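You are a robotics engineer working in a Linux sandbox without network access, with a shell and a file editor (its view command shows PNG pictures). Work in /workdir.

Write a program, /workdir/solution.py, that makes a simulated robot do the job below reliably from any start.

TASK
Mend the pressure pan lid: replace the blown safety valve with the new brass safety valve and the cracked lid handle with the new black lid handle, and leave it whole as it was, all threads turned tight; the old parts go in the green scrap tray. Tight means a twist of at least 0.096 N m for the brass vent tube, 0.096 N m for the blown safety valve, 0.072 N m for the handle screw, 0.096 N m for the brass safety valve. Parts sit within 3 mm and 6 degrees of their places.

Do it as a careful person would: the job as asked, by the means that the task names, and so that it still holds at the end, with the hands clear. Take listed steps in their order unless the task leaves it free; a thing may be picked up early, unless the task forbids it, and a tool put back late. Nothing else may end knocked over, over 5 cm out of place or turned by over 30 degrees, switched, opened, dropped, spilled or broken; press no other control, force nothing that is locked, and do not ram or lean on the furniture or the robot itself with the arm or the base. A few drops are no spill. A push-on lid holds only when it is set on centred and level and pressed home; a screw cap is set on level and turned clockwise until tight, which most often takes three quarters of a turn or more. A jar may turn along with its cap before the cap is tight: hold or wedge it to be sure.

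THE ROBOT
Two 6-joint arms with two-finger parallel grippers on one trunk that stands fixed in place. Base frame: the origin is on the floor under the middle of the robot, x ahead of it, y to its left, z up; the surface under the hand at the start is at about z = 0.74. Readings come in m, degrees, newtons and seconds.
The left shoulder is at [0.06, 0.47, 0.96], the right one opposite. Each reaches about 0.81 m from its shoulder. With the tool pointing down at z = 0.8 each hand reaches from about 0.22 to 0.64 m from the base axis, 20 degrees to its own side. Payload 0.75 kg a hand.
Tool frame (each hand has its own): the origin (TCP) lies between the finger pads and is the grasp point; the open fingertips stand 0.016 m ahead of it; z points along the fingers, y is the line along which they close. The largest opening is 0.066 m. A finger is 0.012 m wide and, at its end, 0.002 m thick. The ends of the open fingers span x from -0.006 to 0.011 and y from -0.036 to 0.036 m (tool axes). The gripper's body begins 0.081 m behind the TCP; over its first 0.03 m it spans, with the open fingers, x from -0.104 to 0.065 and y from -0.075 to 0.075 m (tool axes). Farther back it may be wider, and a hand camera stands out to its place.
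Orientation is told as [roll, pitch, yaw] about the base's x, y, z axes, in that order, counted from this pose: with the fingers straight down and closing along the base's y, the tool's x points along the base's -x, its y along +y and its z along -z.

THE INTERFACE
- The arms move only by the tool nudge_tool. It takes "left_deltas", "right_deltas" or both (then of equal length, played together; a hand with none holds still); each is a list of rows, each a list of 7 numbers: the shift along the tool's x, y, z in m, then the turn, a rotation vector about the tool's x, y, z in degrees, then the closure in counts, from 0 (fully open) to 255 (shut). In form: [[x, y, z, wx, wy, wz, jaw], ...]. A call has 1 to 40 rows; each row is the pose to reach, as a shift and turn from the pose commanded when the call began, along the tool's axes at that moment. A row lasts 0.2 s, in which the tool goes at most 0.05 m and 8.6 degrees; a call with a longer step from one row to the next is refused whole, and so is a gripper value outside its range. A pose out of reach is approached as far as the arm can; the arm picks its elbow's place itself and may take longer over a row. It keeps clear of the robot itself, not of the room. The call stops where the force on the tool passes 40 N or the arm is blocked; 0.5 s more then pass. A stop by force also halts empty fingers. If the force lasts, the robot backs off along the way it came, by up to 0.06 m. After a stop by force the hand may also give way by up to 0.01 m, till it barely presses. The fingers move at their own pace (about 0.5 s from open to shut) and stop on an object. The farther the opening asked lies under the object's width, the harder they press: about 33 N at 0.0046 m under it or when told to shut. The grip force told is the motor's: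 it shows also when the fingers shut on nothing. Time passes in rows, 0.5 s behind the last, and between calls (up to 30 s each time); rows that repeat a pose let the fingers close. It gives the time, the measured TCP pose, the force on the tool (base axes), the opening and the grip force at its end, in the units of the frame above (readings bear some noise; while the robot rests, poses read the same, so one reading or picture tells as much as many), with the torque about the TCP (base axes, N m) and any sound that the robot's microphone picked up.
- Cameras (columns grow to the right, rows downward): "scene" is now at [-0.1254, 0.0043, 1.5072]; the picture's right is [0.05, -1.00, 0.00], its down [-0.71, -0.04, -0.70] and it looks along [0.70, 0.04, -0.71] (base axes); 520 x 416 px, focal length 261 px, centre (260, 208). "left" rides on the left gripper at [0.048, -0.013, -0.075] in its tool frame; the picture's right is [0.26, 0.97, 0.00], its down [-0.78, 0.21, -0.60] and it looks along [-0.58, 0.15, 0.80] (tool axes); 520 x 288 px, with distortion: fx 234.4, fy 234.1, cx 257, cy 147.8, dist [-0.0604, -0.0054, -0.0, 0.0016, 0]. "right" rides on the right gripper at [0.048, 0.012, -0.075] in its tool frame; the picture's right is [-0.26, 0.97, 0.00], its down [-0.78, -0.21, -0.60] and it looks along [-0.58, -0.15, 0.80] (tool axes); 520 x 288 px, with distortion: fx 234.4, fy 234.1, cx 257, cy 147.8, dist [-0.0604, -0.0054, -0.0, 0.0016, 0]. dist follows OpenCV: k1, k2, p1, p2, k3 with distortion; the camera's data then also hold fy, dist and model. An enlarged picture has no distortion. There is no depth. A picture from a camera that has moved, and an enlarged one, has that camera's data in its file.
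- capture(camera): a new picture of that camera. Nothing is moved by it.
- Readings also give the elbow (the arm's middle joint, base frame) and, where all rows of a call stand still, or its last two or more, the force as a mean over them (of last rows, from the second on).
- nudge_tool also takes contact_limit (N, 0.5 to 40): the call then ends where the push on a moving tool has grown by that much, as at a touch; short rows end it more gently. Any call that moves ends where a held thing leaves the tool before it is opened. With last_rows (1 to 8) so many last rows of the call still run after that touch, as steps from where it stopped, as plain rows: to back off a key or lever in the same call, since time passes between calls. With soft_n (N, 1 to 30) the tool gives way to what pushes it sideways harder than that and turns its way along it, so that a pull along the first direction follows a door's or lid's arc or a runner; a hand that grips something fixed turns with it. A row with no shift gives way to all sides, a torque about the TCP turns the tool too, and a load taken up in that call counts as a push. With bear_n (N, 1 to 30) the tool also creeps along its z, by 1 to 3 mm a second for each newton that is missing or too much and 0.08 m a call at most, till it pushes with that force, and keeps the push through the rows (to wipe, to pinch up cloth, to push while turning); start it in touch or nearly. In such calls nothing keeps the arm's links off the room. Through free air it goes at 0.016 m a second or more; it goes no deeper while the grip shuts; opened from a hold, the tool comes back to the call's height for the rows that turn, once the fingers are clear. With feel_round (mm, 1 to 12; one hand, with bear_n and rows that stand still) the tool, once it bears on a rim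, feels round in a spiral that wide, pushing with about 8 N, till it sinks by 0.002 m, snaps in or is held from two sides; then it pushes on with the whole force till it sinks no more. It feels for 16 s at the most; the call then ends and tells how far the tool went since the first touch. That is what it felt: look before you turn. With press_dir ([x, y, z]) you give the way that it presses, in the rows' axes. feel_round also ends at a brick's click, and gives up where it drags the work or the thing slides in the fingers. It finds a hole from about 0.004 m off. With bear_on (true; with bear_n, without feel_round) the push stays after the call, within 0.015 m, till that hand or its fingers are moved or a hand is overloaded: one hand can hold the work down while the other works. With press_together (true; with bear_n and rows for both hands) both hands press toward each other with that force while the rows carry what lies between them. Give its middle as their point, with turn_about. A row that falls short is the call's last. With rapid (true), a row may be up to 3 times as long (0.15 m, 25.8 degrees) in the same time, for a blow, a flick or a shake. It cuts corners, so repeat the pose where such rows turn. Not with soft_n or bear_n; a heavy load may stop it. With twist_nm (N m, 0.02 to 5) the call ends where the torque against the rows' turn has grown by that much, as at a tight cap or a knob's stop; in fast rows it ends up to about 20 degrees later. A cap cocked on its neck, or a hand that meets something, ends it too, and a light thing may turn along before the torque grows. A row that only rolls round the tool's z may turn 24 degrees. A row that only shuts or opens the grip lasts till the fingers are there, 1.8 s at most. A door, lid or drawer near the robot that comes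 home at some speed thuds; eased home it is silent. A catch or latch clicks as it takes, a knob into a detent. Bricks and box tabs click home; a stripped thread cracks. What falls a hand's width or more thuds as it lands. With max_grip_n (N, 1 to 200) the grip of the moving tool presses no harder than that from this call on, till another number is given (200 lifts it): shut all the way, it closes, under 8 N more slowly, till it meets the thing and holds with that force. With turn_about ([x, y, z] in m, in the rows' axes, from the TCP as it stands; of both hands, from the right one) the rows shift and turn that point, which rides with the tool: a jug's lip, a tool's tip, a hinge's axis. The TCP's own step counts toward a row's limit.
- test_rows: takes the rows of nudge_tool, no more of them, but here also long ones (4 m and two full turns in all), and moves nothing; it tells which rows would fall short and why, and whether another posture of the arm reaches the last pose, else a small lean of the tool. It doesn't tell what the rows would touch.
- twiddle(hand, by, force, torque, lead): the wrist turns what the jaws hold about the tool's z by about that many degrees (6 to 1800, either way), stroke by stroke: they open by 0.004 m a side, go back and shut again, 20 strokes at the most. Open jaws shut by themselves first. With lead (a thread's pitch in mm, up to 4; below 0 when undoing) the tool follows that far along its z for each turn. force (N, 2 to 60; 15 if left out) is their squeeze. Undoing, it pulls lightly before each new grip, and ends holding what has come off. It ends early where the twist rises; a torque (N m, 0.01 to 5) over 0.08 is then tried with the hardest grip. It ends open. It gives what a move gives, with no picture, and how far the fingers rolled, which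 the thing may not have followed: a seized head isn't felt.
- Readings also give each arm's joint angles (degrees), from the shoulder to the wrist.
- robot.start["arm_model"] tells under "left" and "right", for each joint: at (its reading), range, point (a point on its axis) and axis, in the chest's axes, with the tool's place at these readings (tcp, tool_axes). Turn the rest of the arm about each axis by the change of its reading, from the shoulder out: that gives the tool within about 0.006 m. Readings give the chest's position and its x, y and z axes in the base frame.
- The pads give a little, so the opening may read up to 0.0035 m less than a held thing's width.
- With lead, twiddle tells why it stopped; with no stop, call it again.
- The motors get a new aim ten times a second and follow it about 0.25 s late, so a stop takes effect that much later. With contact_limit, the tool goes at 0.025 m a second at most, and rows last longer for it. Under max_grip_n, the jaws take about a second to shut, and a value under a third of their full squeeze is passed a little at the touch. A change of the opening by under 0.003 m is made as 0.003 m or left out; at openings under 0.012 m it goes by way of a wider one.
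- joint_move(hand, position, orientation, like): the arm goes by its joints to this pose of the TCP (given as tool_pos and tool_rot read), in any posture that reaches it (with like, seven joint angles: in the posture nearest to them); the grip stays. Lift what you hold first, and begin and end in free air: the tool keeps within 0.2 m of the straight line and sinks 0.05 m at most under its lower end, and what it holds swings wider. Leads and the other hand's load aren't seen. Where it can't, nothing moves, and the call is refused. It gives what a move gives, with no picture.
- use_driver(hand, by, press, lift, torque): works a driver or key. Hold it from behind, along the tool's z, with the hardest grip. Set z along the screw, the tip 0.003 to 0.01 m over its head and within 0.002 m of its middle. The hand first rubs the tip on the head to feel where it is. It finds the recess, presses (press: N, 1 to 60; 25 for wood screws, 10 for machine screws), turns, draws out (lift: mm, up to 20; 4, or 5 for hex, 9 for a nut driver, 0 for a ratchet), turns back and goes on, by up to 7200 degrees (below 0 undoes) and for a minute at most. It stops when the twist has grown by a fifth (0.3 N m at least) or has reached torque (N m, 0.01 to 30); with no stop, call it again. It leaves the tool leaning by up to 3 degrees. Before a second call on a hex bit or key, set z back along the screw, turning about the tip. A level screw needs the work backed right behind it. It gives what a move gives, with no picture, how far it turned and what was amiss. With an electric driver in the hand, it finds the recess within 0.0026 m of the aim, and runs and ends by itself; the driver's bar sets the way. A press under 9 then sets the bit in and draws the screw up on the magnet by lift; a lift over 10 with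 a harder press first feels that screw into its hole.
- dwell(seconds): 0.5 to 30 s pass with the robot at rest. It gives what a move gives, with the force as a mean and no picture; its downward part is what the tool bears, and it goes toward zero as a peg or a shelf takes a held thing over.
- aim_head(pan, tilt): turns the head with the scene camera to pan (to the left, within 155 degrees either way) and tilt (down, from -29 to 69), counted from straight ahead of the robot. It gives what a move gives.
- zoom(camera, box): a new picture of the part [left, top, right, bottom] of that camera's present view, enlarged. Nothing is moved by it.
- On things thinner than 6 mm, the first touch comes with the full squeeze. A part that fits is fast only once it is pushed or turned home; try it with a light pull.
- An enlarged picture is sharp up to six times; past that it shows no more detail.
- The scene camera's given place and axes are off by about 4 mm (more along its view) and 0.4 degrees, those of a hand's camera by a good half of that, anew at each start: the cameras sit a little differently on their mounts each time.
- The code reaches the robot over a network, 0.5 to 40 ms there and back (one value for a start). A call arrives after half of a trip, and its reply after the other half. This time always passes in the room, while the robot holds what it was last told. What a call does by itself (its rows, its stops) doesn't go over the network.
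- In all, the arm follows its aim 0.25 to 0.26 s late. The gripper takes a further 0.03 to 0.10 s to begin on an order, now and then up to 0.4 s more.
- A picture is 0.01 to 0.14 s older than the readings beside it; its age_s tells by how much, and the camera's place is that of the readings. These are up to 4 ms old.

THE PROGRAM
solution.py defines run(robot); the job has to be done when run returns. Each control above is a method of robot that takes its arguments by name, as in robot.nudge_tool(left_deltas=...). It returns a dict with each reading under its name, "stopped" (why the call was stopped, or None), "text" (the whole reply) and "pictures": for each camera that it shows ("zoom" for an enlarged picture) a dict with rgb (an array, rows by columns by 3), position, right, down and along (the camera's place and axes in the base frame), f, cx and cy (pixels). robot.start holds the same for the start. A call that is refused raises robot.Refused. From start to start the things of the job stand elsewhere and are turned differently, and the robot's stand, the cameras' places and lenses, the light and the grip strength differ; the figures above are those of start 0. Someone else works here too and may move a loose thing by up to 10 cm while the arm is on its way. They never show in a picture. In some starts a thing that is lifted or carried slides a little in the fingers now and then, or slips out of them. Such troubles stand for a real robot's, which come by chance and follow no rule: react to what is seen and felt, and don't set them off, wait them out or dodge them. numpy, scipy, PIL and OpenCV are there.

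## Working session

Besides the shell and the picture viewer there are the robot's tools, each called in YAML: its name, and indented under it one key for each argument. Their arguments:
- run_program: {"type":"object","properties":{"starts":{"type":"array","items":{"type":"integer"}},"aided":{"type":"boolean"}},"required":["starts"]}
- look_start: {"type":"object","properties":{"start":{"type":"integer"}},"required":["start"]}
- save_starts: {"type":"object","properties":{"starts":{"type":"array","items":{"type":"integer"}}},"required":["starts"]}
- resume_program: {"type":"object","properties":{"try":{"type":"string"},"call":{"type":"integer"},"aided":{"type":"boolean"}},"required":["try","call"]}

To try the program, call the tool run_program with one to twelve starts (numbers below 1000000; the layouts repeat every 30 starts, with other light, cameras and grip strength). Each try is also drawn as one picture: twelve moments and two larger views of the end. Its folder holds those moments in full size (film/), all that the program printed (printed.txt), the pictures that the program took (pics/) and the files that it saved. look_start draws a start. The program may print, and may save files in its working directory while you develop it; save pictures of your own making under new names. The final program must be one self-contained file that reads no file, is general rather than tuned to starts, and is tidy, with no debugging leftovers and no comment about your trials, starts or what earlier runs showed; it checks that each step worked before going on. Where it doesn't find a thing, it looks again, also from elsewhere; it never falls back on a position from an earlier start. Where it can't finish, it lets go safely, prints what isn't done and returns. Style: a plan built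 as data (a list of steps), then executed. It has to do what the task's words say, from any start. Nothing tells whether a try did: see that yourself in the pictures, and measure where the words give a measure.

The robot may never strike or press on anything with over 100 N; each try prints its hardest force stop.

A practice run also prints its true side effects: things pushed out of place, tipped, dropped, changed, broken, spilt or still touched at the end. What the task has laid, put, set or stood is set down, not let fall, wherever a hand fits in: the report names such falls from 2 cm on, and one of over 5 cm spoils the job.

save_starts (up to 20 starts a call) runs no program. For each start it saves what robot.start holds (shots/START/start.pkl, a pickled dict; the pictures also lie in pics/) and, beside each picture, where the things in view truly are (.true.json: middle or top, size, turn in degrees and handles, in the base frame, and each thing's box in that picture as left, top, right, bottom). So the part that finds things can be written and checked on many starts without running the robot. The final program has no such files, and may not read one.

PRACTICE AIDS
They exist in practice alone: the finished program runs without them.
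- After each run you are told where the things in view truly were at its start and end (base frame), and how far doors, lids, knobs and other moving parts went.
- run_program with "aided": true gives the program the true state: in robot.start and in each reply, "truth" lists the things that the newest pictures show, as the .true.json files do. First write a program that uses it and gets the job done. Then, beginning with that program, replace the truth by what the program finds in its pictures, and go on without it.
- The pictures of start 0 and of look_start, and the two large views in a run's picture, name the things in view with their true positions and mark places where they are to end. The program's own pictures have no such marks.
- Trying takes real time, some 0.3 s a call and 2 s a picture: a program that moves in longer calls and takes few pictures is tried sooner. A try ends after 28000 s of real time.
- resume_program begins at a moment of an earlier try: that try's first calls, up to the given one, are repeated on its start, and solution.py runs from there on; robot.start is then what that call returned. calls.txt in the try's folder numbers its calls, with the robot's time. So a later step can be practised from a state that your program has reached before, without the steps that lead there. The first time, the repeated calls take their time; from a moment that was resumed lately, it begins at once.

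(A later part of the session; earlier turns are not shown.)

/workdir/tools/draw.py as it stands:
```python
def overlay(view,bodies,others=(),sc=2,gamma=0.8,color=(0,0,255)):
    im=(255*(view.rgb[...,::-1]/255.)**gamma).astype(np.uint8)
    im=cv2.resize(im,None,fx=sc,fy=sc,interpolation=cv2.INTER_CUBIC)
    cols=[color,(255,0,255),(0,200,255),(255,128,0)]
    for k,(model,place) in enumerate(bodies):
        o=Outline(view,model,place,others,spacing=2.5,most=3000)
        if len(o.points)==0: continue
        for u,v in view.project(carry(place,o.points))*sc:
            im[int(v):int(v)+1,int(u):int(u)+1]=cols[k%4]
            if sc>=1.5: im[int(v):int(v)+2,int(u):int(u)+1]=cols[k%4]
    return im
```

```bash
cd /workdir; cat src/70_handling.py
```

```text
# ---------------------------------------------------------------- picking up and putting down

Choice = namedtuple("Choice", "cost grip opening seat")
Leg = namedtuple("Leg", "cost arm spot choice")
NO_WAY, HOPELESS, REGRIP = Choice(np.inf, None, None, None), 30.0, 6.0
SPIRAL = [(0, 0, 0)] * 3 + [(MM * np.cos(a), MM * np.sin(a), 0) for a in np.arange(5) * 4 * np.pi / 5]


def leaning(up):
    """What it costs to lean the hand so far that the base's z lies along `up` in the tool's axes."""
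    lean, sideways = np.degrees(np.arccos(np.clip(-up[..., 2], -1, 1))), np.degrees(np.arcsin(np.clip(up[..., 1], -1, 1)))
    return np.where(lean < 56, (lean / 22) ** 2 + (sideways / 9) ** 2, np.inf)


def crowding(arm, tool, width, solids, own):
    """What it costs to close or open the fingers on a thing there, and the opening to use."""
    best = np.inf, None
    if clearance(solids + own, carry(tool, hand_points(width + 2.5 * MM)), MM) < 0.2 * MM:
        return best
    strain = arm.strain(tool)
    for side, extra in ((7 * MM, 0.0), (3 * MM, 1.0)):
        opening = max(width + 2 * side, 0.014)
        points = carry(tool, hand_points(opening))
        if strain + extra < best[0] and clearance(solids + own, points, MM) > 0.2 * MM:
            room = min(clearance(solids, points + height * MM * UP, 6 * MM) for height in (4, 11, 20, 35))
            if room > MM:
                best = min(best, (strain + extra + ((6 * MM - room) / (2.5 * MM)) ** 2, opening), key=lambda b: b[0])
    return best


class Hands(Finder):
    """Takes things from wherever they lie to wherever they are to go."""

    def choose(self, arm, thing, place, spot, memo=None):
        """The grip that suits best both to take a thing at a place and to put it at a spot."""
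        memo, grips = {} if memo is None else memo, thing.kind.grips
        if "solids" not in memo:
            memo["solids"] = self.solids(thing), [part for part in self.whole(thing)[1] if part.blocks]
        solids, model = memo["solids"]

        def crowded(where, grip):
            key = arm, ((where @ grip.tool).round(4) + 0.0).tobytes(), grip.width
            if key not in memo:
                memo[key] = crowding(arm, where @ grip.tool, grip.width, solids, moved(model, where))
            return memo[key]

        places = np.array([place] + [spot.place(seat) for seat in spot.seats])
        leans = leaning(places[:, 2, :3] @ np.array([grip.tool[:3, :3] for grip in grips]))
        costs = np.array([[grip.cost] for grip in grips]) + leans[:, :1] + spot.fuss * leans[:, 1:]
        best = Choice(HOPELESS, None, None, None)
        for index, k in zip(*np.unravel_index(np.argsort(costs, axis=None), costs.shape)):
            if costs[index, k] > best.cost - 0.3:
                break
            cost, opening = crowded(place, grips[index])
            if costs[index, k] + cost < best.cost - 0.3:
                cost += costs[index, k] + crowded(places[k + 1], grips[index])[0]
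                best = min(best, Choice(cost, grips[index], opening, spot.seats[k]), key=cost_of)
        return best if best.grip else NO_WAY

    def choose_seat(self, arm, thing, spot):
        """The seat of a spot that suits best for a thing as it is held."""
        solids, options = self.solids(), []
        for seat in spot.seats:
            tool = spot.place(seat) @ inv(thing.seat)
            if leaning(tool[2, :3]) < HOPELESS:
                cost, opening = crowding(arm, shift(0, 0, 1.5 * MM) @ tool, arm.opening + 1.5 * MM, solids, [])
                options.append(Choice(cost + spot.fuss * leaning(tool[2, :3]) + gap(arm.place, tool)[1] / 180, None, opening, seat))
        return min((choice for choice in options if choice.cost < HOPELESS), key=cost_of, default=NO_WAY)

    def approach(self, arm, thing, tool, opening, slacks=AT_REST):
        """Bring the open fingers round a thing, looking on the way. `tool` gives their newest goal."""
        top = carry(thing.place, thing.kind.points)
        top = top[np.linalg.norm((top - carry(tool(), TIP))[:, :2], axis=1) < 0.03, 2].max()
        over = top - carry(tool(), TIP)[2] + 6 * MM
        self.travel(arm, shift(0, 0, over + 0.025) @ tool(), opening)
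        self.examine(arm, thing, slacks=slacks)
        arm.move(shift(0, 0, over + 2 * MM) @ tool(), pace=0.008)
        for _ in range(3):
            arm.settle(shift(0, 0, over) @ tool())
            self.examine(arm, thing, slacks=slacks)
            if np.linalg.norm(arm.miss(tool(), TIP)[:2]) < 2.5 * MM:
                break
        self.descend(arm, tool())

    def descend(self, arm, goal):
        level = carry(goal, TIP)[2]
        if arm.height() > level + 3 * MM:
            arm.line_up(goal, within=0.7 * MM)
            arm.plumb(level + 2 * MM)
        arm.line_up(goal, sinking=True)
        arm.sink(level)

    def seize(self, arm, thing, choice):
        self.approach(arm, thing, lambda: thing.place @ choice.grip.tool, choice.opening)
        if not -6 * MM < arm.grip(0.0) - choice.grip.width < 3 * MM or arm.opening < 0.5 * MM:
            self.withdraw(arm, choice.opening)
            raise Trouble(f"the fingers missed the {thing.name}")

    def withdraw(self, arm, opening):
        arm.grip(opening)
        arm.plumb(arm.height() + 0.018)

    def grasp(self, arm, thing, choice):
        """Close the fingers on a part, which they draw to their middle."""
        self.seize(arm, thing, choice)
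        line, thing.hints = arm.place[:3, 1], [(thing.holder, thing.seat)]
        off = carry(arm.place, (0, 0, 0.01)) - carry(thing.place @ choice.grip.tool, (0, 0, 0.01))
        thing.put(arm, pose(line * (line @ off)) @ thing.place)

    def take(self, arm, thing, choice):
        holder = thing.holder
        self.grasp(arm, thing, choice)
        start = arm.place
        if holder is self.lid and thing.post:
            arm.plumb(arm.height() + 9 * MM)
            if self.lid_follows(arm, start):
                arm.plumb(carry(start, TIP)[2] + MM)
                arm.bear()
                thing.holder, thing.seat = thing.hints[0]
                thing.wound, holder.stray = max(thing.wound, 0.0) + 200, UNSURE
                self.withdraw(arm, choice.opening)
                raise Trouble(f"the {thing.name} is not free yet")
        thing.wound = 0.0
        if holder:
            holder.stray = NUDGED
        arm.plumb(carry(start, TIP)[2] + 0.024)
        self.check_hold(arm, thing)

    def lid_follows(self, arm, start):
        """Whether the lid has come up with a part that was gripped at `start`, and hangs from it."""
        lid, point = self.lid, carry(start, TIP)
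        views, (riders, model) = arm.views(point, 0.10), self.whole(lid)
        others, about = self.hiders(arm, point, lid, *riders), carry(inv(lid.place), point)
        rise = carry(arm.place, TIP) - point
        tipped = lid.place @ twist(np.r_[0, 0, 0, 0, -np.degrees(rise[2] / (about[0] + 0.098)), 0], about)
        still, lifted = (find(views, model, place, doubts(1.2 * MM, 1.0), about, others) for place in (lid.place, pose(rise) @ tipped))
        return lifted.score > max(still.score + 0.05, FAIR) and (carry(lifted.place, about) - point)[2] > 0.6 * rise[2]

    def check_hold(self, arm, thing, views=None):
        """See how a thing sits in the fingers."""
        if arm.opening < 0.5 * MM:
            raise Trouble(f"the {thing.name} has slipped out of the fingers")
        slacks = BY_ITS_HEAD if thing.kind is SCREWS else IN_HAND
        if not self.refit(arm, views or arm.views(thing.focus, thing.kind.spans[-1]), thing, slacks):
            raise Trouble(f"the {thing.name} has shifted in the fingers")

    def lookout(self, arm, thing, above, target):
        """A pose near `above` from which a held thing hides little of its target."""
        marks = target + MM * np.array([(x, y, 0.5) for x in range(-16, 17, 8) for y in range(-16, 17, 8)])
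        points, solids, options = self.outline(arm), self.solids(), []
        ahead, aside = np.cross(above[:3, 1], -UP), above[:3, 1] * (1, 1, 0)
        for x, y in product((0, -0.022), (0, -0.035, 0.035)):
            tool = pose(x * ahead + y * aside) @ above
            arm.lens.camera = tool @ arm.mount
            shown = arm.lens.inside(arm.lens.project(marks), 12) & ~hidden(
                arm.lens.eye, marks, [(hand(arm.opening), tool), (thing.kind.model, tool @ thing.seat)], MM)
            if clearance(solids, carry(tool, points), 0.01) > 8 * MM:
                options.append((shown.mean() - np.hypot(x, y) * 4 - 0.05 * arm.strain(tool), tool))
        return max(options, key=lambda option: option[0], default=(0, above))[1]

    def compare(self, arm, thing, base, target):
        """See a held thing and the place where it is to go in the same pictures."""
        views = arm.views(carry(thing.place, thing.kind.foot), *thing.kind.spans)
        self.sight(arm, views, base, target)
        self.check_hold(arm, thing, views[::-1])

    def put(self, arm, thing, spot, choice):
        """Set a held thing down, or into its hole, and let go."""
        base, seat, depth = spot.holder, choice.seat, spot.depth
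        exact = base is self.lid or depth > 0

        def goal(height):
            return shift(0, 0, depth + height) @ spot.place(seat) @ inv(thing.seat)

        def foot():
            return carry(thing.seat, thing.kind.foot)

        def mouth():
            return carry(spot.place(seat), thing.kind.foot) + depth * UP

        def sinks(by, rest, spare=0.0):
            return arm.sink(mouth()[2] - by, foot(), spare) < rest

        thing.hints = [(base, seat)] + thing.hints[-1:]
        self.travel(arm, self.lookout(arm, thing, goal(0.035), mouth()))
        if base and not self.sight(arm, arm.views(mouth(), 0.16, 0.06), base, mouth()):
            raise Lost(base)
        self.check_hold(arm, thing)
        self.travel(arm, goal(0.022))
        arm.move(goal(7 * MM), pace=0.006)
        for nudge in SPIRAL:
            arm.settle(goal(3.5 * MM), foot())
            for _ in range(3 * exact):
                self.compare(arm, thing, base, mouth())
                if np.abs(arm.miss(goal(3.5 * MM), foot()) / ([2 * MM] * 3 + [2.5] * 3)).max() < 1:
                    break
                arm.settle(goal(3.5 * MM), foot())
            arm.line_up(pose(nudge) @ goal(0), foot(), sinking=True, within=(0.35 if depth else 1.0) * MM)
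            if not depth:
                sinks(0.7 * MM, 0)
                break
            if sinks(3.2 * MM, 1.6 * MM):
                if depth > 5.2 * MM:
                    arm.plumb(mouth()[2] - depth + MM, foot())
                if sinks(depth, max(2 * MM, depth / 3), spare=MM):
                    break
            arm.plumb(mouth()[2] + 3.5 * MM, foot())
        else:
            raise Trouble(f"the {thing.name} does not go into its place")
        if exact and not depth:
            self.trim(arm, thing)
        off = carry(spot.place(seat), thing.kind.foot) - carry(arm.place, foot())
        self.release(arm, thing, base, off if depth else off * UP, choice.opening)

    def release(self, arm, thing, base, off, opening):
        """Let go of a thing, which then lies `off` from where it was held, and see that it does."""
        arm.bear(2)
        thing.put(base, pose(off) @ thing.place)
        self.withdraw(arm, opening)
        if base:
            base.stray = NUDGED
        self.examine(arm, thing)

    def trim(self, arm, thing):
        """Slide a held part that rests on the lid till it is seen to be in its place."""
        for _ in range(4):
            arm.bear()
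            self.compare(arm, thing, self.lid, carry(self.lid.place, thing.kind.foot))
            goal, foot = self.lid.place @ inv(thing.seat), carry(thing.seat, thing.kind.foot)
            if np.abs(arm.miss(goal, foot)[[0, 1, 5]] / (0.6 * MM, 0.6 * MM, 1.2)).max() < 1:
                return
            arm.line_up(goal, foot)

    def straighten(self, arm, thing):
        """Push a part that lies askew on the lid into its place."""
        choice = self.choose(arm, thing, thing.place, Spot(self.lid, [np.eye(4)]))
        if choice is NO_WAY:
            raise Trouble(f"the fingers have no room at the {thing.name}")
        self.grasp(arm, thing, choice)
        self.trim(arm, thing)
        self.release(arm, thing, self.lid, np.zeros(3), choice.opening)

    def set_down(self, arm, thing):
        """Free a hand: where the thing lies best, or else on the table just as it is held."""
        arm.bear()
        with suppress(Trouble):
            arm.plumb(arm.height() + 0.012)
            self.check_hold(arm, thing)
            stops = self.stopovers(thing, [arm], Spot(self.lid, [np.eye(4)]))
            legs = [Leg(choice.cost + REGRIP * (not stop.depth), arm, stop, choice)
                    for stop in stops for choice in [self.choose_seat(arm, thing, stop)] if choice is not NO_WAY]
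            for leg in sorted(legs, key=cost_of)[:2]:
                with suppress(Trouble):
                    if thing.holder is arm:
                        self.put(arm, thing, leg.spot, leg.choice)
        if thing.holder is arm and arm.grip(0.0) > 0.5 * MM:
            with suppress(Trouble):
                way = carry(self.free_seats(thing, None, thing.kind.rests[0], [arm], [0], 0.07)[0] - thing.place, thing.kind.middle)
                self.travel(arm, shift(*way[:2], TABLE + 0.025 - carry(arm.place, self.outline(arm))[:, 2].min()) @ arm.place)
            for level in np.arange(arm.height(), TABLE + 2 * MM, -4 * MM):
                if arm.sink(level) > 3.5 * MM:
                    break
            arm.bear()
            arm.grip(arm.opening + 0.012)
        if thing.holder is arm:
            thing.put(None, thing.place)
            thing.lost = True

    def stopovers(self, thing, arms, spot):
        """Spots to take a new grip at, first those where a thing lies most nearly as it has to end."""
        wanted, kind = spot.place(spot.seats[0])[2, :3], thing.kind
        stops = [self.rack(thing)] if kind.thread and spot.holder is self.lid else []
        for rest in sorted(kind.rests + kind.slants, key=lambda rest: angle_between(rest[2, :3], wanted)):
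            headings = (0, 30) if kind.thread and abs(rest[2, 2]) > 0.99 else range(0, 360, 45)
            seats = self.free_seats(thing, None, rest, arms, headings, 0.07, 3 if kind.thread else 6)
            stops += [Spot(None, [seat @ spin(angle) for angle in kind.spins]) for seat in seats]
        return stops

    def rack(self, thing):
        """The first hole of the rack that is free and takes a screw or valve."""
        holes = RACK_HOLES[2:] if thing.kind is VALVES else RACK_HOLES[1::-1]
        others = [other.focus for other in self.known(thing)
                  if other.kind.thread and other.holder not in self.arms]
        x = max((x * MM for x, _ in holes),
                key=lambda x: min([0.012] + [np.linalg.norm(carry(self.tray.place, (x, 0, 0.02)) - p) for p in others]))
        depth = min(-thing.kind.foot[2], (RACK_TOP - 4) * MM)
        height = RACK_TOP * MM - depth - thing.kind.foot[2]
        return Spot(self.tray, [flat(x, 0, height, heading) for heading in range(0, 360, 30)], depth)

    def next_leg(self, thing, arm, spot):
        """Which hand takes a thing where next, on the easiest way to a spot that `arm` is to put it at."""
        memo = {}

        def first_leg(stop, onward):
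            if thing.holder in self.arms:
                choices = {thing.holder: self.choose_seat(thing.holder, thing, stop)}
            else:
                choices = {one: self.choose(one, thing, thing.place, stop, memo) for one in self.arms if one.distance(thing.focus) < 0.72}
            return min([Leg(choice.cost + onward, one, stop, choice) for one, choice in choices.items() if one is arm or stop is not spot],
                       key=cost_of, default=Leg(np.inf, arm, stop, NO_WAY))

        best, goals = first_leg(spot, 0.0), {spot: 0.0}
        stops = self.stopovers(thing, {arm, self.nearest_arm(thing.focus)}, spot) if best.cost > 1.5 * REGRIP else []
        for legs in (1, 2, 3):
            reached = {}
            for stop in stops:
                if best.cost < (2 * legs - 0.5) * REGRIP:
                    return best
                onward = REGRIP + min([self.choose(arm, thing, stop.place(stop.seats[0]), goal, memo).cost + rest
                                       for goal, rest in goals.items()], default=np.inf)
                if onward < best.cost:
                    best = min(best, first_leg(stop, onward), key=cost_of)
                    reached[stop] = onward
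            goals = dict(sorted(reached.items(), key=lambda item: item[1])[:8])
            stops = [stop for stop in stops if stop not in reached]
        if best.cost == np.inf and thing.holder in self.arms:
            best = min((first_leg(stop, 0.0) for stop in self.stopovers(thing, [thing.holder], spot)), key=cost_of)
        if best.cost == np.inf:
            raise Trouble(f"no hand finds a way to take the {thing.name} there")
        return best

    def bring(self, thing, arm, spot):
        """Take a thing to a spot, with stops to turn it or to change hands where that is needed."""
        for _ in range(5):
            leg = None
            if thing.holder not in self.arms:
                viewer = self.nearest_arm(thing.focus, arm)
                if gap(viewer.place, pose(thing.focus))[0] > 0.06 or thing.viewer is not viewer:
                    self.visit(viewer, thing)
                leg = self.next_leg(thing, arm, spot)
                if leg.arm is not viewer:
                    self.visit(leg.arm, thing)
                self.take(leg.arm, thing, leg.choice)
                leg = leg._replace(choice=self.choose_seat(leg.arm, thing, leg.spot))
            if not leg or leg.choice is NO_WAY:
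                leg = self.next_leg(thing, arm, spot)
            self.put(leg.arm, thing, leg.spot, leg.choice)
            if leg.spot is spot:
                return
        raise Trouble(f"the {thing.name} could not be turned the right way up")

    def drag_lid(self, goal):
        """Slide the lid along the table."""
        arm, lid = self.left, self.lid
        choice = self.choose(arm, lid, lid.place, Spot(None, [goal]))
        if choice is NO_WAY:
            raise Trouble("the lid is out of reach")
        self.seize(arm, lid, choice)
        hold = inv(arm.place) @ lid.place
        try:
            arm.move(shift(0, 0, MM) @ goal @ inv(hold), pace=0.006, turn_pace=1.5)
            arm.bear()
        finally:
            there = arm.place @ hold
            lid.seat = pose(carry(there, lid.kind.focus) * (1, 1, 0) + TABLE * UP) @ spin(yaw_of(there)) @ pose(
                -lid.kind.focus * (1, 1, 0))
            lid.stray = (3 * MM, 3.0)
            self.withdraw(arm, choice.opening)
        self.examine(arm, lid)

    def can_slide(self, goal):
        """Whether the lid has room to slide to a place."""
        shadow = np.vstack([samples(LID[:1], 0.02), samples(HANDLE[4:5], 0.02)]) * (1, 1, 0) + 9 * MM * UP
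        grip, solids, rooms = samples(HANDLE[2:4], 0.02) * (1, 1, 0) + 0.03 * UP, self.solids(self.lid), []
        for share in np.linspace(0, 1, 5):
            low, high = (carry(between(self.lid.place, goal, share), points) for points in (shadow, grip))
            rooms.append(min(self.room(low, solids).min(), self.room(high, solids).min(), self.brink(low).min()))
        return min(rooms) > min(0.018, rooms[0] - 2 * MM)
```

```bash
cd /workdir; cat src/80_job.py src/90_plan.py; cat exp/opt.py exp/watch.py; cat mk.sh
```

```text
# ---------------------------------------------------------------- the steps of the job

TWIST = 0.2


def slots(view, head):
    """For each degree of a quarter turn, how clearly a picture shows the cross in a screw's head turned so far."""
    points = np.array([carry(head @ spin(angle), SLOT) for angle in range(360)])
    tone = tone_of(view.read(view.smooth, view.project(points).reshape(360, -1, 2))).reshape(*points.shape).mean(-1)
    return np.sqrt(np.abs((tone[:, 1] - tone[:, 0]).mean(2))).reshape(4, 90, 2).mean((0, 2))


def turn_between(before, after):
    """How far a screw has turned clockwise between two such looks, within a quarter turn."""
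    return wrap(np.argmax([before ** 6 @ np.roll(after, angle) ** 6 for angle in range(90)]), 90)


class Job(Hands):
    """Each step first sees what is left of it to do, so that it can be tried again."""

    home = None

    def survey(self):
        for arm in self.arms:
            if not arm.calibrated:
                arm.calibrate()
        for base in self.bases:
            if base.seat is None:
                self.locate(base)
        self.map_table()
        self.visit(self.left, self.tray)
        if self.things["new valve"] not in self.known():
            self.search(self.things["new valve"])

    def empty_hands(self):
        for arm in self.arms:
            thing = self.held(arm)
            if thing:
                self.set_down(arm, thing)
            if arm.height() < TABLE + 0.1:
                arm.bear()
                self.withdraw(arm, max(arm.opening + 6 * MM, 0.014) if arm.jaw == SHUT else None)

    def recover(self):
        """After a setback: free the hands, and find what has gone astray."""
        self.empty_hands()
        for thing in self.things.values():
            if thing.lost and thing in self.bases:
                self.locate(thing)
            elif thing.lost:
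                self.search(thing)

    def pull_in(self):
        """Slide the lid to where the left hand can stand upright over its screws."""
        arm, lid = self.left, self.lid
        self.visit(arm, lid)
        self.home = lid.place if self.home is None else self.home

        def beyond(place):
            return max(arm.distance(carry(place, post.seat[:3, 3])) for post in (OUTER, VENT)) - 0.52

        def cost(place):
            far = self.right.distance(carry(place, (0.175, 0, 0))) - 0.58
            return (gap(place, lid.place)[0] / 0.1 + (gap(place, lid.place)[1] / 30) ** 2
                    + (max(beyond(place), 0) / 0.01) ** 2 + (max(far, 0) / 0.04) ** 2)

        if beyond(lid.place) > 0.018:
            options = [shift(x * MM, y * MM) @ lid.place @ spin(turned)
                       for x, y, turned in product(range(-160, 21, 10), range(-60, 161, 10), range(-24, 25, 8))]
            self.drag_lid(next(place for place in sorted(options, key=cost) if self.can_slide(place)))
            if beyond(lid.place) > 0.035:
                raise Trouble("the lid is still too far away")

    def put_back(self):
        """Slide the lid to where it stood."""
        distance, angle = gap(self.lid.place, self.home)
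        if (distance > 0.015 or angle > 8) and self.can_slide(self.home):
            self.drag_lid(self.home)

    def store(self, part, side, tray):
        """Set a part down in a tray, the same way up as it is."""
        arm, tray, kind = getattr(self, side), self.things[tray], part.kind
        if part.holder is not tray:
            self.undo(part)
            rests = [rest for rest in kind.rests if abs(rest[2, 2] - part.place[2, 2]) < 0.55]
            seats = [seat for rest in rests for seat in self.free_seats(part, tray, rest, [arm])]
            self.bring(part, arm, Spot(tray, [seat @ spin(angle) for seat in seats for angle in kind.spins]))

    def shelve(self, part):
        """Stand a screw in the rack."""
        if part.holder is not self.tray or part.seat[2, 2] < 0.95:
            self.undo(part)
            self.bring(part, self.left, self.rack(part))

    def mount(self, part):
        """Put the handle on the lid's studs, or the guard on the handle. What lies over it has to come off first."""
        handle, guard = self.things["new handle"], self.things["guard"]
        screws = [thing for thing in self.known() if thing.kind is SCREWS and thing.holder is self.lid]
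        if part is guard:
            self.mount(handle)
        for attempt in range(4):
            if self.misfit(part) < (1.3 + 0.3 * attempt if part is guard else 3.0) * MM:
                return
            if part is guard and self.misfit(part) < 9 * MM:
                self.straighten(self.left, part)
            else:
                for screw in screws:
                    self.shelve(screw)
                if part is handle and guard.holder is self.lid:
                    self.store(guard, "left", "repair tray")
                self.bring(part, self.left, Spot(self.lid, [np.eye(4)], 0.0 if part is guard else STUDS))
            self.examine(self.left, self.lid, part.focus)
        raise Trouble(f"the {part.name} does not sit in its place")

    def stands(self, part):
        """Whether a screw or valve is in its hole."""
        if not part.post or part.holder is not self.lid:
            return False
        length = part.kind.thread.length
        return (np.linalg.norm((part.seat - part.post.seat)[:2, 3]) < 3 * MM and part.seat[2, 2] > 0.97
                and part.rise < length + min(0.6 * (-part.kind.foot[2] - length), 3.5 * MM))

    def insert(self, part):
        """Stand a screw or valve in its hole, on the start of its thread."""
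        if not self.stands(part):
            hole, thread = part.post.seat[:3, 3], part.kind.thread
            if part.kind is SCREWS:
                self.mount(self.things["guard"])
                hole = (hole + carry(self.things["guard"].seat, hole)) / 2
            seat = shift(*hole[:2], part.post.seat[2, 3] + thread.length)
            self.bring(part, self.left, Spot(self.lid, [seat @ spin(heading) for heading in range(0, 360, 30)],
                                             -part.kind.foot[2] - thread.length))
        if not self.stands(part):
            raise Trouble(f"the {part.name} does not stand in its hole")

    # ------------------------------------------------------------ turning

    def engage(self, part, sign):
        """Have the open fingers round a screw or valve. Gives the roll at which to grip it for a stroke.
        A screw's head is so flat that the fingertips have to rest on the guard while it is near its seat."""
        arm, post, thread = self.left, part.post, part.kind.thread
        slacks = [((0.6 * MM, 0.6 * MM, 1.5 * MM), (2, 2, 13 if thread.period else 0.1))]
        wide = thread.opening + 7 * MM

        def hover():
            return np.clip(0.6 * (part.rise - (1.6 if sign > 0 else 0.7) * MM), 0, 2 * MM)

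        def tool():
            return self.lid.place @ pose((part.seat - post.seat)[:3, 3] * (1, 1, 0) + hover() * UP) @ post.tool

        if gap(arm.place, tool())[0] > 8 * MM:
            self.approach(arm, part, tool, wide, slacks)
        for attempt in range(7):
            resting = not thread.period and hover() < 0.3 * MM
            if resting:
                arm.sink(carry(tool(), TIP)[2] - 1.2 * MM)
                arm.bear(post.rest)
            view = self.examine(arm, part, slacks=slacks)[-1]
            miss = arm.miss(tool(), TIP)
            aside, high = np.linalg.norm(miss[:2]), abs(miss[2]) > thread.leeway * (1.5 if resting else 1.1) + 0.1 * MM * attempt
            if aside < thread.leeway * (1 + 0.15 * attempt) and not high and abs(miss[5]) < 3:
                break
            if aside > 3 * MM or high and resting:
                arm.grip(wide)
                arm.plumb(carry(tool(), TIP)[2] + 4 * MM)
                arm.settle(shift(0, 0, 3 * MM) @ tool())
                self.descend(arm, tool())
            elif high:
                arm.plumb(carry(tool(), TIP)[2])
            arm.line_up(tool(), within=0.45 * thread.leeway)
        else:
            raise Trouble(f"the fingers do not get round the {part.name}")
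        arm.set_jaw(thread.opening)
        if thread.period:
            start = -0.4 * sign * post.half
            return start + wrap(yaw_of(arm.place) - yaw_of(part.place) - start, thread.period)
        part.slots = slots(view, pose(carry(part.place, (0, 0, 4 * MM)), self.lid.place[:3, :3]))
        return -sign * post.half

    def wind(self, part, degrees):
        """Note that a part has been turned clockwise by so much."""
        thread = part.kind.thread
        rise = np.clip(part.rise - degrees / 360 * thread.pitch, 0, thread.length)
        part.seat = shift(0, 0, rise) @ part.post.seat @ spin(yaw_of(part.seat) - degrees)
        part.wound += degrees
        self.lid.stray = NUDGED

    def grips_it(self, part):
        return -2.6 * MM < self.left.opening - part.kind.thread.width < 3 * MM

    def let_go(self, part):
        """Open the fingers and roll back to the middle of the stroke."""
        self.left.grip(part.kind.thread.opening)
        self.left.roll(wrap(yaw_of(self.left.place) - yaw_of(self.lid.place @ part.post.tool)))

    def spin_to(self, part, sign, goal):
        """Turn a part that runs easily till `wound` has come to a goal. The part's height keeps that count honest."""
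        arm, half, thread = self.left, part.post.half, part.kind.thread
        for _ in range(int(abs(goal - part.wound) / (10 * half)) + 4):
            if sign * (goal - part.wound) <= 0:
                return
            start = self.engage(part, sign)
            seen = 360 * (thread.length + 0.3 * MM - part.rise + sign * 0.6 * MM) / thread.pitch
            if sign > 0 or seen > 0:
                part.wound = sign * min(sign * part.wound, sign * seen)
            rolled = 0.0
            for _ in range(2):
                count = int(np.clip(np.ceil(sign * (goal - part.wound) / (2 * half)), 1, 4 if thread.period else 5))
                starts = [start] + [-sign * half] * (count - 1)
                sound = not arm.strokes([angle - rolled for angle in starts], sign * half - rolled) and self.grips_it(part)
                if sound or sign > 0:
                    self.wind(part, sum(sign * half - angle for angle in starts))
                if not sound or sign * (goal - part.wound) <= 0:
                    break
                start, rolled = -sign * half, sign * half
            self.let_go(part)
        raise Trouble(f"the {part.name} does not turn as it should")

    def wrench(self, part, sign, needed):
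        """Slow strokes with the lid pressed down: clockwise till so many have met the part's seat, the other way
        till so many have turned it. At its seat a valve stops the wrist or takes the lid along, and a screw
        stays behind in the fingers."""
        arm, post, thread = self.left, part.post, part.kind.thread
        start, count = self.engage(part, sign), 0
        for _ in range(int(700 / post.half)):
            heading, before, touching = yaw_of(self.lid.place), part.slots, arm.touching
            arm.roll(start)
            arm.grip(0.0)
            sound, stopped, rolled = self.grips_it(part), None, 0.0
            if sound:
                arm.bear(thread.press)
                rolled = yaw_of(arm.place)
                stopped = arm.roll(sign * post.half - start, pace=5.0, **(dict(twist_nm=TWIST) if sign > 0 else {}))
                sound, rolled = self.grips_it(part), wrap(rolled - yaw_of(arm.place))
                self.wind(part, rolled)
                arm.bear(post.rest if touching else 0)
            self.let_go(part)
            self.lid.stray = (2 * MM, 0.5 * post.half)
            start = self.engage(part, sign)
            if thread.period:
                turned = rolled - wrap(heading - yaw_of(self.lid.place))
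                stuck = stopped or abs(rolled - turned) > 8
            else:
                turned = sign * (wrap(sign * turn_between(before, part.slots) - 20, 90) + 20)
                stuck = abs(turned) < (6 if sign > 0 else 20)
            part.wound += turned - rolled
            if sound:
                count = count + 1 if bool(stuck) == (sign > 0) else max(count - 2, 0)
            if count == needed:
                return
        raise Trouble(f"the {part.name} does not {'get tight' if sign > 0 else 'come loose'}")

    def undo(self, part):
        """Unscrew a part till it stands loose in its hole."""
        if self.stands(part) and part.wound > -0.1 * part.full - 220:
            if part.wound > part.full - 270:
                self.wrench(part, -1, 1 if part.kind.thread.period else 2)
            self.spin_to(part, -1, -0.1 * part.full - 220)
            self.withdraw(self.left, part.kind.thread.opening)

    def run_down(self, part):
        """Screw a part in till shortly before its seat."""
        self.insert(part)
        self.spin_to(part, 1, part.full - 130)

    def tighten(self, part):
        """Turn a part on till it is tight on its seat. One that sticks before its seat has to come out again."""
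        self.run_down(part)
        self.wrench(part, 1, 2 if part.kind.thread.period else 5)
        if part.rise > 2 * MM:
            self.shelve(part)
            raise Trouble(f"the {part.name} stuck before its seat")
        part.seat, part.wound = part.post.seat @ spin(yaw_of(part.seat)), part.full
        self.withdraw(self.left, part.kind.thread.opening)


# ---------------------------------------------------------------- the plan

Step = namedtuple("Step", "text skill part details", defaults=(None, ()))
PLAN = [
    Step("find the things", Job.survey),
    Step("pull the lid within reach", Job.pull_in),
    Step("undo the outer screw", Job.undo, "outer screw"),
    Step("undo the inner screw", Job.undo, "inner screw"),
    Step("stand the inner screw in the rack", Job.shelve, "inner screw"),
    Step("stand the outer screw in the rack", Job.shelve, "outer screw"),
    Step("lay the guard in the repair tray", Job.store, "guard", ("left", "repair tray")),
    Step("lay the cracked handle in the scrap tray", Job.store, "cracked handle", ("right", "scrap tray")),
    Step("undo the blown valve", Job.undo, "blown valve"),
    Step("put the blown valve in the scrap tray", Job.store, "blown valve", ("right", "scrap tray")),
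    Step("stand the new valve in its hole", Job.insert, "new valve"),
    Step("screw the new valve in", Job.run_down, "new valve"),
    Step("tighten the new valve", Job.tighten, "new valve"),
    Step("put the new handle on", Job.mount, "new handle"),
    Step("put the guard on", Job.mount, "guard"),
    Step("stand the inner screw in its hole", Job.insert, "inner screw"),
    Step("stand the outer screw in its hole", Job.insert, "outer screw"),
    Step("screw the outer screw in", Job.run_down, "outer screw"),
    Step("screw the inner screw in", Job.run_down, "inner screw"),
    Step("tighten the inner screw", Job.tighten, "inner screw"),
    Step("tighten the outer screw", Job.tighten, "outer screw"),
    Step("slide the lid back", Job.put_back),
]
TRIES = 6


def execute(job, plan):
    """Work through the steps, each with several tries. Gives those that are left."""
    left, setbacks, shaken = list(plan), Counter(), False
    while left and setbacks[left[0].text] < TRIES:
        step = left[0]
        try:
            if shaken:
                job.recover()
            step.skill(job, *([job.things[step.part]] if step.part else []), *step.details)
            left, shaken = left[1:], False
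        except (Trouble, job.link.robot.Refused) as trouble:
            print(f"Setback in '{step.text}': {trouble}")
            setbacks[step.text] += 1
            shaken = True
    return left


def leave(job):
    """Let go of everything and take the hands away."""
    with suppress(Trouble, job.link.robot.Refused):
        job.empty_hands()
    for arm in job.arms:
        with suppress(Trouble, job.link.robot.Refused):
            job.park(arm)


def run(robot):
    job = Job(robot)
    left = execute(job, PLAN)
    leave(job)
    print("Not done: " + "; ".join(step.text for step in left) if left else "The lid is mended.")
STOP_AT[0]=None; MAX_SETBACKS[0]=10; DEADLINE[0]=7200
DROPS.update({(0.489, 0.092): ('inner screw', 'lid', (0, 130, 50)), (0.454, 0.114): ('guard', 'repair tray', (40, -20, 60)), (0.426, 0.061): ('new valve', 'lid', (50, 40, 75)),
              (0.475, 0.166): 'side', (0.437, 0.14): 'tight', (0.424, 0.125): 'tight', (0.516, 0.139): 'tight'})

# ---- finder logging and drop tests
_locate=Finder.locate
def _lc(s,b):
    FITS.clear(); _locate(s,b); P('located',b.name,b.seat[:3,3]*1e3,'y%.1f'%yaw_of(b.seat),np.round(np.array(FITS)*100),true_of(b))
Finder.locate=_lc
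logged(Finder,'map_table',lambda s,o,n:('edges',(s.edges*1e3).round().tolist()))
logged(Finder,'guesses',lambda s,o,n,view,thing,postures,middle,half:('  guesses',view.id,middle[:2]*1e3,' '.join('%.2f@%d,%d'%(a,*(p[:2]*1e3)) for a,p in sorted(o,key=lambda g:-g[0])[:3])))
_ident=Finder.identify
def _id(s,t,point):
    LOOKS.append(dict(n=N(),f='identify',state=state(s),thing=t.name,point=point)); FITS.clear(); ok=_ident(s,t,point)
    P(' identify',t.name,point*1e3,ok,np.round(np.array(FITS[-22:])*100),*((carry(t.place,t.kind.middle)*1e3,'t%d'%angle_between(t.place[:3,2],UP),ref(t.holder),true_of(t)) if ok else ())); return ok
Finder.identify=_id
_search=Finder.search
def _se(s,t):
    P('SEARCH',t.name,[ (np.round(np.array(v['centre'])*1e3).tolist(),v['tilt']) for v in TRUTH.get(TRUE_NAME[t.name],(0,[]))[1]]); _search(s,t); P('FOUND',t.name,ref(t.holder))
Finder.search=_se
DROPS={}
def which():
    if 'small whistle weight' not in TRUTH or not DROPS: return None
    c=np.array(TRUTH['small whistle weight'][1][0]['centre'][:2])
    return next((v for k,v in DROPS.items() if np.linalg.norm(c-k)<0.004),None)
DROP=[None]
_put2=Hands.put
def _pd(s,arm,thing,spot,c):
    if DROP[0] and DROP[0][0]==thing.name:
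        _,base,at=DROP[0]; DROP[0]=None; where=carry(s.things[base].place,np.array(at)*MM)
        s.travel(arm,pose(where-thing.focus)@arm.place); P('DROP TEST',thing.name); arm.grip(arm.opening+0.02); arm.grip(0.0)
    _put2(s,arm,thing,spot,c)
Hands.put=_pd
def extra(job): DROP[0]=which()
_put3=Hands.put
def _pd3(s,arm,thing,spot,c):
    if SIDE[0] and thing.name=='new handle':
        SIDE[0]=False; want=s.tray.place@shift(-144.4*MM,45*MM,12*MM); about=carry(want,(0.112,0,0.044))
        want=twist(np.r_[0,0,0,want[:3,0]*-42],about)@want
        s.travel(arm,want@inv(thing.seat)); P('SIDE TEST'); arm.grip(0.06); arm.plumb(arm.height()+0.05); arm.grip(0.0)
    _put3(s,arm,thing,spot,c)
Hands.put=_pd3
_undo=Job.undo
def _ud(s,part):
    if part.kind is SCREWS and part.name in TIGHT and s.stands(part) and part.wound>=part.full:
        TIGHT.discard(part.name); P('TIGHTNESS TEST',part.name); s.wrench(part,-1,2); s.wrench(part,1,5); part.wound=part.full; P('TIGHTNESS END',true_of(part))
    _undo(s,part)
Job.undo=_ud
SIDE=[False]; TIGHT=set()
def extra(job):
    w=which(); P('EXPERIMENT',w)
    if w=='side': SIDE[0]=True
    elif w=='tight': TIGHT.update(('inner screw','outer screw'))
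    else: DROP[0]=w
#!/bin/bash
cat src/*.py exp/dev.py "$@" > solution.py; python3 -c "import ast;ast.parse(open('solution.py').read())"
```

```bash
cd /workdir; cat exp/dev.py; cat tools/rp.py; cat /tmp/w/v1.py; cat tools/lg.sh; ls runs | tail -30
```

```text
# ======== dev only
import pickle,time as _time,traceback,base64,builtins
np.set_printoptions(precision=1,suppress=True,linewidth=200)
CALLS=[]; PICS={}; LOOKS=[]; STATES={}; TRUTH={}; BASE=[0]; JOB=[None]; T0=_time.time(); LOG=open('log.txt','w')
def N(): return BASE[0]+len(CALLS)
def P(*a): builtins.print('#%d'%N(),*a,file=LOG); LOG.flush()
def print(*a): builtins.print(*a); P('>>>',*a)
def tw(a,b,about=(0,0,0)): return twist_of(inv(a)@b,np.array(about,float))*[1e3,1e3,1e3,1,1,1]
def note(truth):
    for t in truth or []:
        if 'centre' in t and not(t['name']=='pressure pan lid' and t['centre'][2]>0.84):
            TRUTH.setdefault(t['name'],{})
    for name in {t['name'] for t in truth or [] if 'centre' in t}:
        TRUTH[name]=(N(),[t for t in truth if t['name']==name and 'centre' in t])
TRUE_NAME={'lid':'pressure pan lid','repair tray':'repair tray','scrap tray':'green scrap tray','cracked handle':'cracked lid handle','guard':'steel hand guard','inner screw':'handle screw','outer screw':'handle screw','blown valve':'blown safety valve','new valve':'brass safety valve','new handle':'black lid handle','screwdriver':'cross screwdriver'}
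def true_of(thing):
    n,ts=TRUTH.get(TRUE_NAME[thing.name]) or (0,[])
    if not ts or N()-n>4: return ''
    pts=carry(thing.place,np.vstack([p.points for p in thing.kind.model])); mid=(pts.min(0)+pts.max(0))/2
    t=min(ts,key=lambda t:np.linalg.norm(np.array(t['centre'])-mid))
    return 'TRUE %s y%d t%d'%(' '.join('%d'%round(x*1e3) for x in t['centre']),t['yaw'],t['tilt'])
_call=Link.call
def _spy(s,control,**k):
    try: r=_call(s,control,**k)
    except s.robot.Refused as e: P('REFUSED',control,e); raise
    CALLS.append(dict(control=control,args=k,reply={a:v for a,v in r.items() if a not in('pictures','text')}))
    note(r.get('truth'))
    if r.get('stopped'): P('STOPPED',r['stopped'])
    extra=[l for l in r.get('text','').split('\n') if any(w in l for w in('sound','heard','microph'))]
    if extra: P('SOUND',extra)
    for c,p in r.get('pictures',{}).items():
        if control in('capture','zoom'):
            p['id']=N(); PICS[N()]=dict(p,rgb=cv2.imencode('.jpg',np.asarray(p['rgb']),[cv2.IMWRITE_JPEG_QUALITY,96,cv2.IMWRITE_JPEG_SAMPLING_FACTOR,cv2.IMWRITE_JPEG_SAMPLING_FACTOR_444])[1].tobytes(),cam=k['camera'])
    return r
Link.call=_spy
_vi=View.__init__
def _v(s,picture,camera=None): _vi(s,picture,camera); s.id=picture.get('id')
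View.__init__=_v
def ref(x): return None if x is None else getattr(x,'side',None) or x.name
ARMF=('offsets','doubt','learnt_at','mount','jaw','aim','touching','calibrated')
def state(job):
    return pickle.dumps(dict(call=N(),now={k:v for k,v in job.link.now.items() if k not in('pictures','text','truth','arm_model')},
        arms=[{n:getattr(a,n) for n in ARMF} for a in job.arms],
        things={n:{k:(ref(v) if k in('holder','viewer') else [(ref(h),x) for h,x in v] if k=='hints' else v) for k,v in t.__dict__.items() if k not in('kind','post')} for n,t in job.things.items()},
        job={k:v for k,v in job.__dict__.items() if isinstance(v,(np.ndarray,float,int,str,tuple)) and k not in('arms','bases')}))
def restore(job,blob,now=False):
    S=pickle.loads(blob); by=lambda n: None if n is None else job.things.get(n) or getattr(job,n)
    if now: job.link.now=S['now']
    for a,d in zip(job.arms,S['arms']): a.__dict__.update(d); a.read()
    for n,d in S['things'].items(): job.things[n].__dict__.update({k:(by(v) if k in('holder','viewer') else [(by(h),x) for h,x in v] if k=='hints' else v) for k,v in d.items()})
    job.__dict__.update(S['job']); return S
def begin_of(robot):
    st={k:v for k,v in robot.start.items() if k not in('pictures','text')}
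    st['pictures']={c:dict(p,rgb=np.zeros_like(np.asarray(p['rgb']))[...,:1].astype(bool).astype(np.uint8)) for c,p in robot.start['pictures'].items()}
    for p in st['pictures'].values(): p['shape']=p.pop('rgb').shape[:2]
    return st
def with_pictures(st):
    return dict(st,pictures={c:dict(p,rgb=np.zeros((*p['shape'],3),np.uint8)) for c,p in st['pictures'].items()})
BEGIN={}
def dump():
    pickle.dump(dict(calls=CALLS,base=BASE[0],looks=LOOKS,states=STATES,begin=BEGIN),open('calls.pkl','wb')); pickle.dump(PICS,open('pics.pkl','wb'))
LAST=[None]
_fa=find_any
def find_any(*a):
    out=_fa(*a); LAST[0]=(out[0].score,out[0].count,out[1]); return out
_sight=Bench.sight
def _s(s,arm,views,base,point,without=None):
    LOOKS.append(dict(n=N(),f='sight',state=state(s),arm=arm.side,views=[(v.id,v.camera) for v in views],thing=base.name,point=point,without=ref(without)))
    old=inv(arm.place)@base.place; about=carry(inv(base.place),point); t=_time.time()
    ok=_sight(s,arm,views,base,point,without); LOOKS[-1].update(after=state(s),score=LAST[0][0])
    P('  sight',arm.side[0],base.name,'%.2f n%d w%d'%LAST[0],tw(old,inv(arm.place)@base.place,about),'offs',arm.offsets,'at %d %d y%.1f'%(*(base.place[:2,3]*1e3).round(),yaw_of(base.place)),true_of(base),'%.1fs'%(_time.time()-t)); return ok
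Bench.sight=_s
_refit=Bench.refit
def _r(s,arm,views,thing,slacks):
    LOOKS.append(dict(n=N(),f='refit',state=state(s),arm=arm.side,views=[(v.id,v.camera) for v in views],thing=thing.name,slacks=slacks))
    old=thing.place; ok=_refit(s,arm,views,thing,slacks); LOOKS[-1].update(after=state(s),score=LAST[0][0])
    fr=arm.place if thing.holder is arm else thing.holder.place if thing.holder else np.eye(4)
    P('  refit',arm.side[0],thing.name,'%.2f n%d w%d'%LAST[0],'moved',twist_of(inv(fr)@thing.place@inv(old)@fr,carry(inv(fr)@old,thing.kind.focus))*[1e3,1e3,1e3,1,1,1],'on',ref(thing.holder),thing.seat[:3,3]*1e3,'y%d t%d'%(yaw_of(thing.seat),angle_between(thing.place[:3,2],UP)),true_of(thing)); return ok
Bench.refit=_r
def logged(cls,name,fmt):
    f=getattr(cls,name)
    def g(s,*a,**k):
        n=N(); out=f(s,*a,**k); P(*fmt(s,out,N()-n,*a,**k)); return out
    setattr(cls,name,g)
logged(Arm,'settle',lambda s,o,n,goal,point=TIP,**k:('    settle',n,s.miss(goal,point)*[1e3,1e3,1e3,1,1,1]))
logged(Arm,'line_up',lambda s,o,n,goal,point=TIP,**k:('    line_up',n,s.miss(goal,point)*[1e3,1e3,1e3,1,1,1]))
logged(Arm,'plumb',lambda s,o,n,level,point=TIP:('    plumb off %.1f'%((s.height(point)-level)*1e3),'F',s.force))
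logged(Arm,'sink',lambda s,o,n,level,point=TIP,*a,**k:('    sink',n,'left %.1f'%(o*1e3),'xyz',carry(s.place,point)*1e3,'F',s.force))
logged(Arm,'grip',lambda s,o,n,opening:('    grip',s.side[0],opening,'%.1f'%(o*1e3),s.link.now[s.side+'_grip_force']))
logged(Arm,'bear',lambda s,o,n,newtons=0:('    bear',newtons,'xyz',carry(s.place,TIP)*1e3,'F',s.force))
logged(Arm,'roll',lambda s,o,n,degrees,pace=23.5,**k:('    roll %.1f'%degrees,k,'q %.1f'%s.joints[5],'T %.3f'%s.torque,'op %.1f'%(s.opening*1e3)))
logged(Arm,'strokes',lambda s,o,n,starts,end:('    strokes',len(starts),'%.0f'%starts[0],end,'xyz',carry(s.place,TIP)*1e3,'F',s.force,'op %.1f T %.2f'%(s.opening*1e3,s.torque),'real',round(_time.time()-T0)))
logged(Arm,'calibrate',lambda s,o,n:('calibrated',s.side,s.mount[:3,3]*1e3))
logged(Bench,'travel',lambda s,o,n,arm,goal,opening=None:('   travel',arm.side[0],n,'to',carry(goal,TIP)*1e3,'miss',arm.miss(goal,TIP)*[1e3,1e3,1e3,1,1,1]))
logged(Job,'wrench',lambda s,o,n,part,sign,needed:('  WRENCHED',part.name,sign,'calls',n,'wound %d'%part.wound,true_of(part)))
_tb=turn_between
def turn_between(a,b):
    o=_tb(a,b); P('  turn_between',o); return o
logged(Job,'trim',lambda s,o,n,arm,thing:('  trimmed',n,tw(s.lid.place,thing.place,thing.kind.foot)))
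logged(Job,'set_down',lambda s,o,n,arm,thing:('  SET DOWN',thing.name,n,ref(thing.holder),thing.lost))
logged(Job,'straighten',lambda s,o,n,arm,thing:('  STRAIGHTENED',thing.name,n,'%.1f'%(s.misfit(thing)*1e3)))
logged(Job,'mount',lambda s,o,n,thing:('  mounted',thing.name,n,'%.1f'%(s.misfit(thing)*1e3)))
logged(Job,'lid_follows',lambda s,o,n,*a:('  follows',o,[round(x,2) for x in FITS[-2:]]))
logged(Job,'engage',lambda s,o,n,part,sign:('  engage',n,'rise %.1f wound %d'%(part.rise*1e3,part.wound),'tip',carry(inv(s.lid.place)@s.left.place,TIP)*1e3-part.seat[:3,3]*[1e3,1e3,0]))
FITS=[]; _fit=fit
def fit(*a,**k):
    o=_fit(*a,**k); FITS.append(o.score); return o
def lean(T): return round(angle_between(T[:3,2],-UP))
_seize=Hands.seize
def _sz(s,arm,thing,c):
    T=thing.place@c.grip.tool; P(' TAKE',arm.side,thing.name,'cost %.1f'%c.cost,'lean',lean(T),'open',round(c.opening*1e3),'tip',carry(c.grip.tool,TIP)*1e3,'q',arm.posture(T).round()); _seize(s,arm,thing,c)
Hands.seize=_sz
_put=Hands.put
def _pt(s,arm,thing,spot,c):
    T=spot.place(c.seat)@inv(thing.seat); P(' PUT',arm.side,thing.name,ref(spot.holder),c.seat[:3,3]*1e3,round(yaw_of(c.seat)),'cost %.1f'%c.cost,'lean',lean(T),'open',round(c.opening*1e3),'q',arm.posture(T).round()); _put(s,arm,thing,spot,c)
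Hands.put=_pt
class Halt(Exception): pass
STOP_AT=[None]; MAX_SETBACKS=[99]; DEADLINE=[1e9]
def guarded(f):
    def g(job):
        try: f(job)
        except (Trouble,job.link.robot.Refused): dump(); raise
        except Exception as e: STATES['t%d'%N()]=state(job); P('BUG',traceback.format_exc()); raise Trouble('BUG '+repr(e))
    return g
Job.recover=guarded(Job.recover)
def traced(i,step):
    def skill(job,*a):
        if i==STOP_AT[0] or _time.time()-T0>DEADLINE[0]: raise Halt()
        STATES.setdefault(i,state(job)); P('STEP',i,step.text,'t',job.link.now['t'],'real',round(_time.time()-T0))
        try: step.skill(job,*a)
        except Trouble:
            STATES['t%d'%N()]=state(job); MAX_SETBACKS[0]-=1; dump()
            if MAX_SETBACKS[0]<0: P(traceback.format_exc(limit=-3)); raise Halt()
            raise
        except (Halt,job.link.robot.Refused): raise
        except Exception as e:
            STATES['t%d'%N()]=state(job); MAX_SETBACKS[0]-=2; P('BUG',traceback.format_exc()); raise Trouble('BUG '+repr(e))
    return step._replace(skill=skill)
SAVED=None; FIRST=[0]
def run(robot):
    if SAVED: 
        robot.start.update({k:v for k,v in with_pictures(SAVED['begin']).items() if k in('arm_model','chest position','chest axes','pictures')})
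    BEGIN.update(SAVED['begin'] if SAVED else begin_of(robot)); note(robot.start.get('truth'))
    job=JOB[0]=Job(robot)
    if SAVED: BASE[0]=restore(job,SAVED['state'])['call']
    try:
        extra(job)
        left=execute(job,[traced(i,s) for i,s in enumerate(PLAN)][FIRST[0]:])
        leave(job)
        print('left:',[s.text for s in left][:1],'real',round(_time.time()-T0))
    except Halt: print('halted; real',round(_time.time()-T0))
    except Exception: P(traceback.format_exc()); print('CRASH',traceback.format_exc()[-200:])
    finally: STATES['end']=state(job); dump()
def extra(job): pass
"""Offline replay. from rp import *; R=Run('024_start5'); R.show(n)"""
import glob,sys,pickle,time,os
os.makedirs('/tmp/rp',exist_ok=True); _cwd=os.getcwd(); os.chdir('/tmp/rp')
for f in sorted(glob.glob('/workdir/src/*.py'))+['/workdir/exp/dev.py','/workdir/tools/draw.py']: exec(compile(open(f).read(),f,'exec'))
os.chdir(_cwd)
print=builtins.print
QUIET=[False]
def P(*a):
    if not QUIET[0]: builtins.print(*a)
class FakeRobot:
    class Refused(Exception): pass
    def __init__(s,start): s.start=start
class Run:
    def __init__(s,name):
        s.D=pickle.load(open(f'/workdir/runs/{name}/calls.pkl','rb')); s.pics=pickle.load(open(f'/workdir/runs/{name}/pics.pkl','rb'))
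        s.job=Job(FakeRobot(with_pictures(s.D['begin']))); s.looks=s.D['looks']
    def call(s,n): return s.D['calls'][n-1-s.D['base']]
    def picture(s,n):
        p=s.pics[n]; return dict(p,rgb=cv2.imdecode(np.frombuffer(p['rgb'],np.uint8),1))
    def look(s,n,f=None,k=0): return [l for l in s.looks if l['n']==n and f in(None,l['f'])][k]
    def at(s,l,after=False):
        restore(s.job,l['after' if after and 'after' in l else 'state'],True); arm=getattr(s.job,l['arm'])
        return arm,[View(s.picture(i),arm.place@arm.mount) for i,_ in l['views']]
    def drawn(s,n,sc=1.5,raw=False,which=None):
        l=[l for l in s.looks if l['n']==n][-1]; arm,views=s.at(l,True); out=[]
        for v in (views if which is None else [views[which]]):
            bodies=[(t.kind.model,t.place) for t in s.job.known()]
            out.append(cv2.resize(v.rgb[...,::-1],None,fx=sc,fy=sc,interpolation=cv2.INTER_CUBIC) if raw else overlay(v,bodies+[(fingers(arm.opening),arm.place)],[arm.in_view()],sc))
        return out
def save(name,ims,cols=2):
    h=max(i.shape[0] for i in ims); w=max(i.shape[1] for i in ims); rows=-(-len(ims)//cols); out=np.zeros((rows*h,cols*w,3),np.uint8)
    for k,i in enumerate(ims): out[k//cols*h:k//cols*h+i.shape[0],k%cols*w:k%cols*w+i.shape[1]]=i
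    cv2.imwrite(f'/workdir/view/{name}.png',out)
import sys; sys.path.insert(0,'/workdir/tools')
from rp import *
QUIET[0]=True
R=Run(sys.argv[1]); ims=[]
for n in sys.argv[3:]:
    raw=n.endswith('r'); n=int(n.rstrip('r')); im=R.drawn(n,float(sys.argv[2]),raw,which=min(range(len([l for l in R.looks if l['n']==n][-1]['views'])),key=lambda k:-R.pics[[l for l in R.looks if l['n']==n][-1]['views'][k][0]]['f']))[0]
    cv2.putText(im,str(n),(5,20),0,0.6,(0,255,255),2); ims.append(im)
save('v1',ims,2)
#!/bin/bash
# lg.sh run from to [grep -v pattern]
awk -v a=$2 -v b=$3 '{n=substr($1,2)+0; if(n>=a && n<=b && substr($1,1,1)=="#") print}' runs/$1/log.txt | grep -Ev "${4:-^\$}" | sed -E 's/offs \[[^]]*\] //; s/ +/ /g; s/\[ /[/g; s/ \]/]/g; s/ [0-9.]+s$//' | cut -c1-170
028_start3
028_start4
028_start5
028_start7
028_start8
028_start9
029_start0
029_start1
029_start10
029_start11
029_start16
029_start2
029_start3
029_start4
029_start5
029_start7
029_start8
029_start9
030_start16
030_start30
030_start31
030_start32
030_start33
030_start34
030_start37
030_start41
030_start42
030_start47
030_start48
030_start8
```

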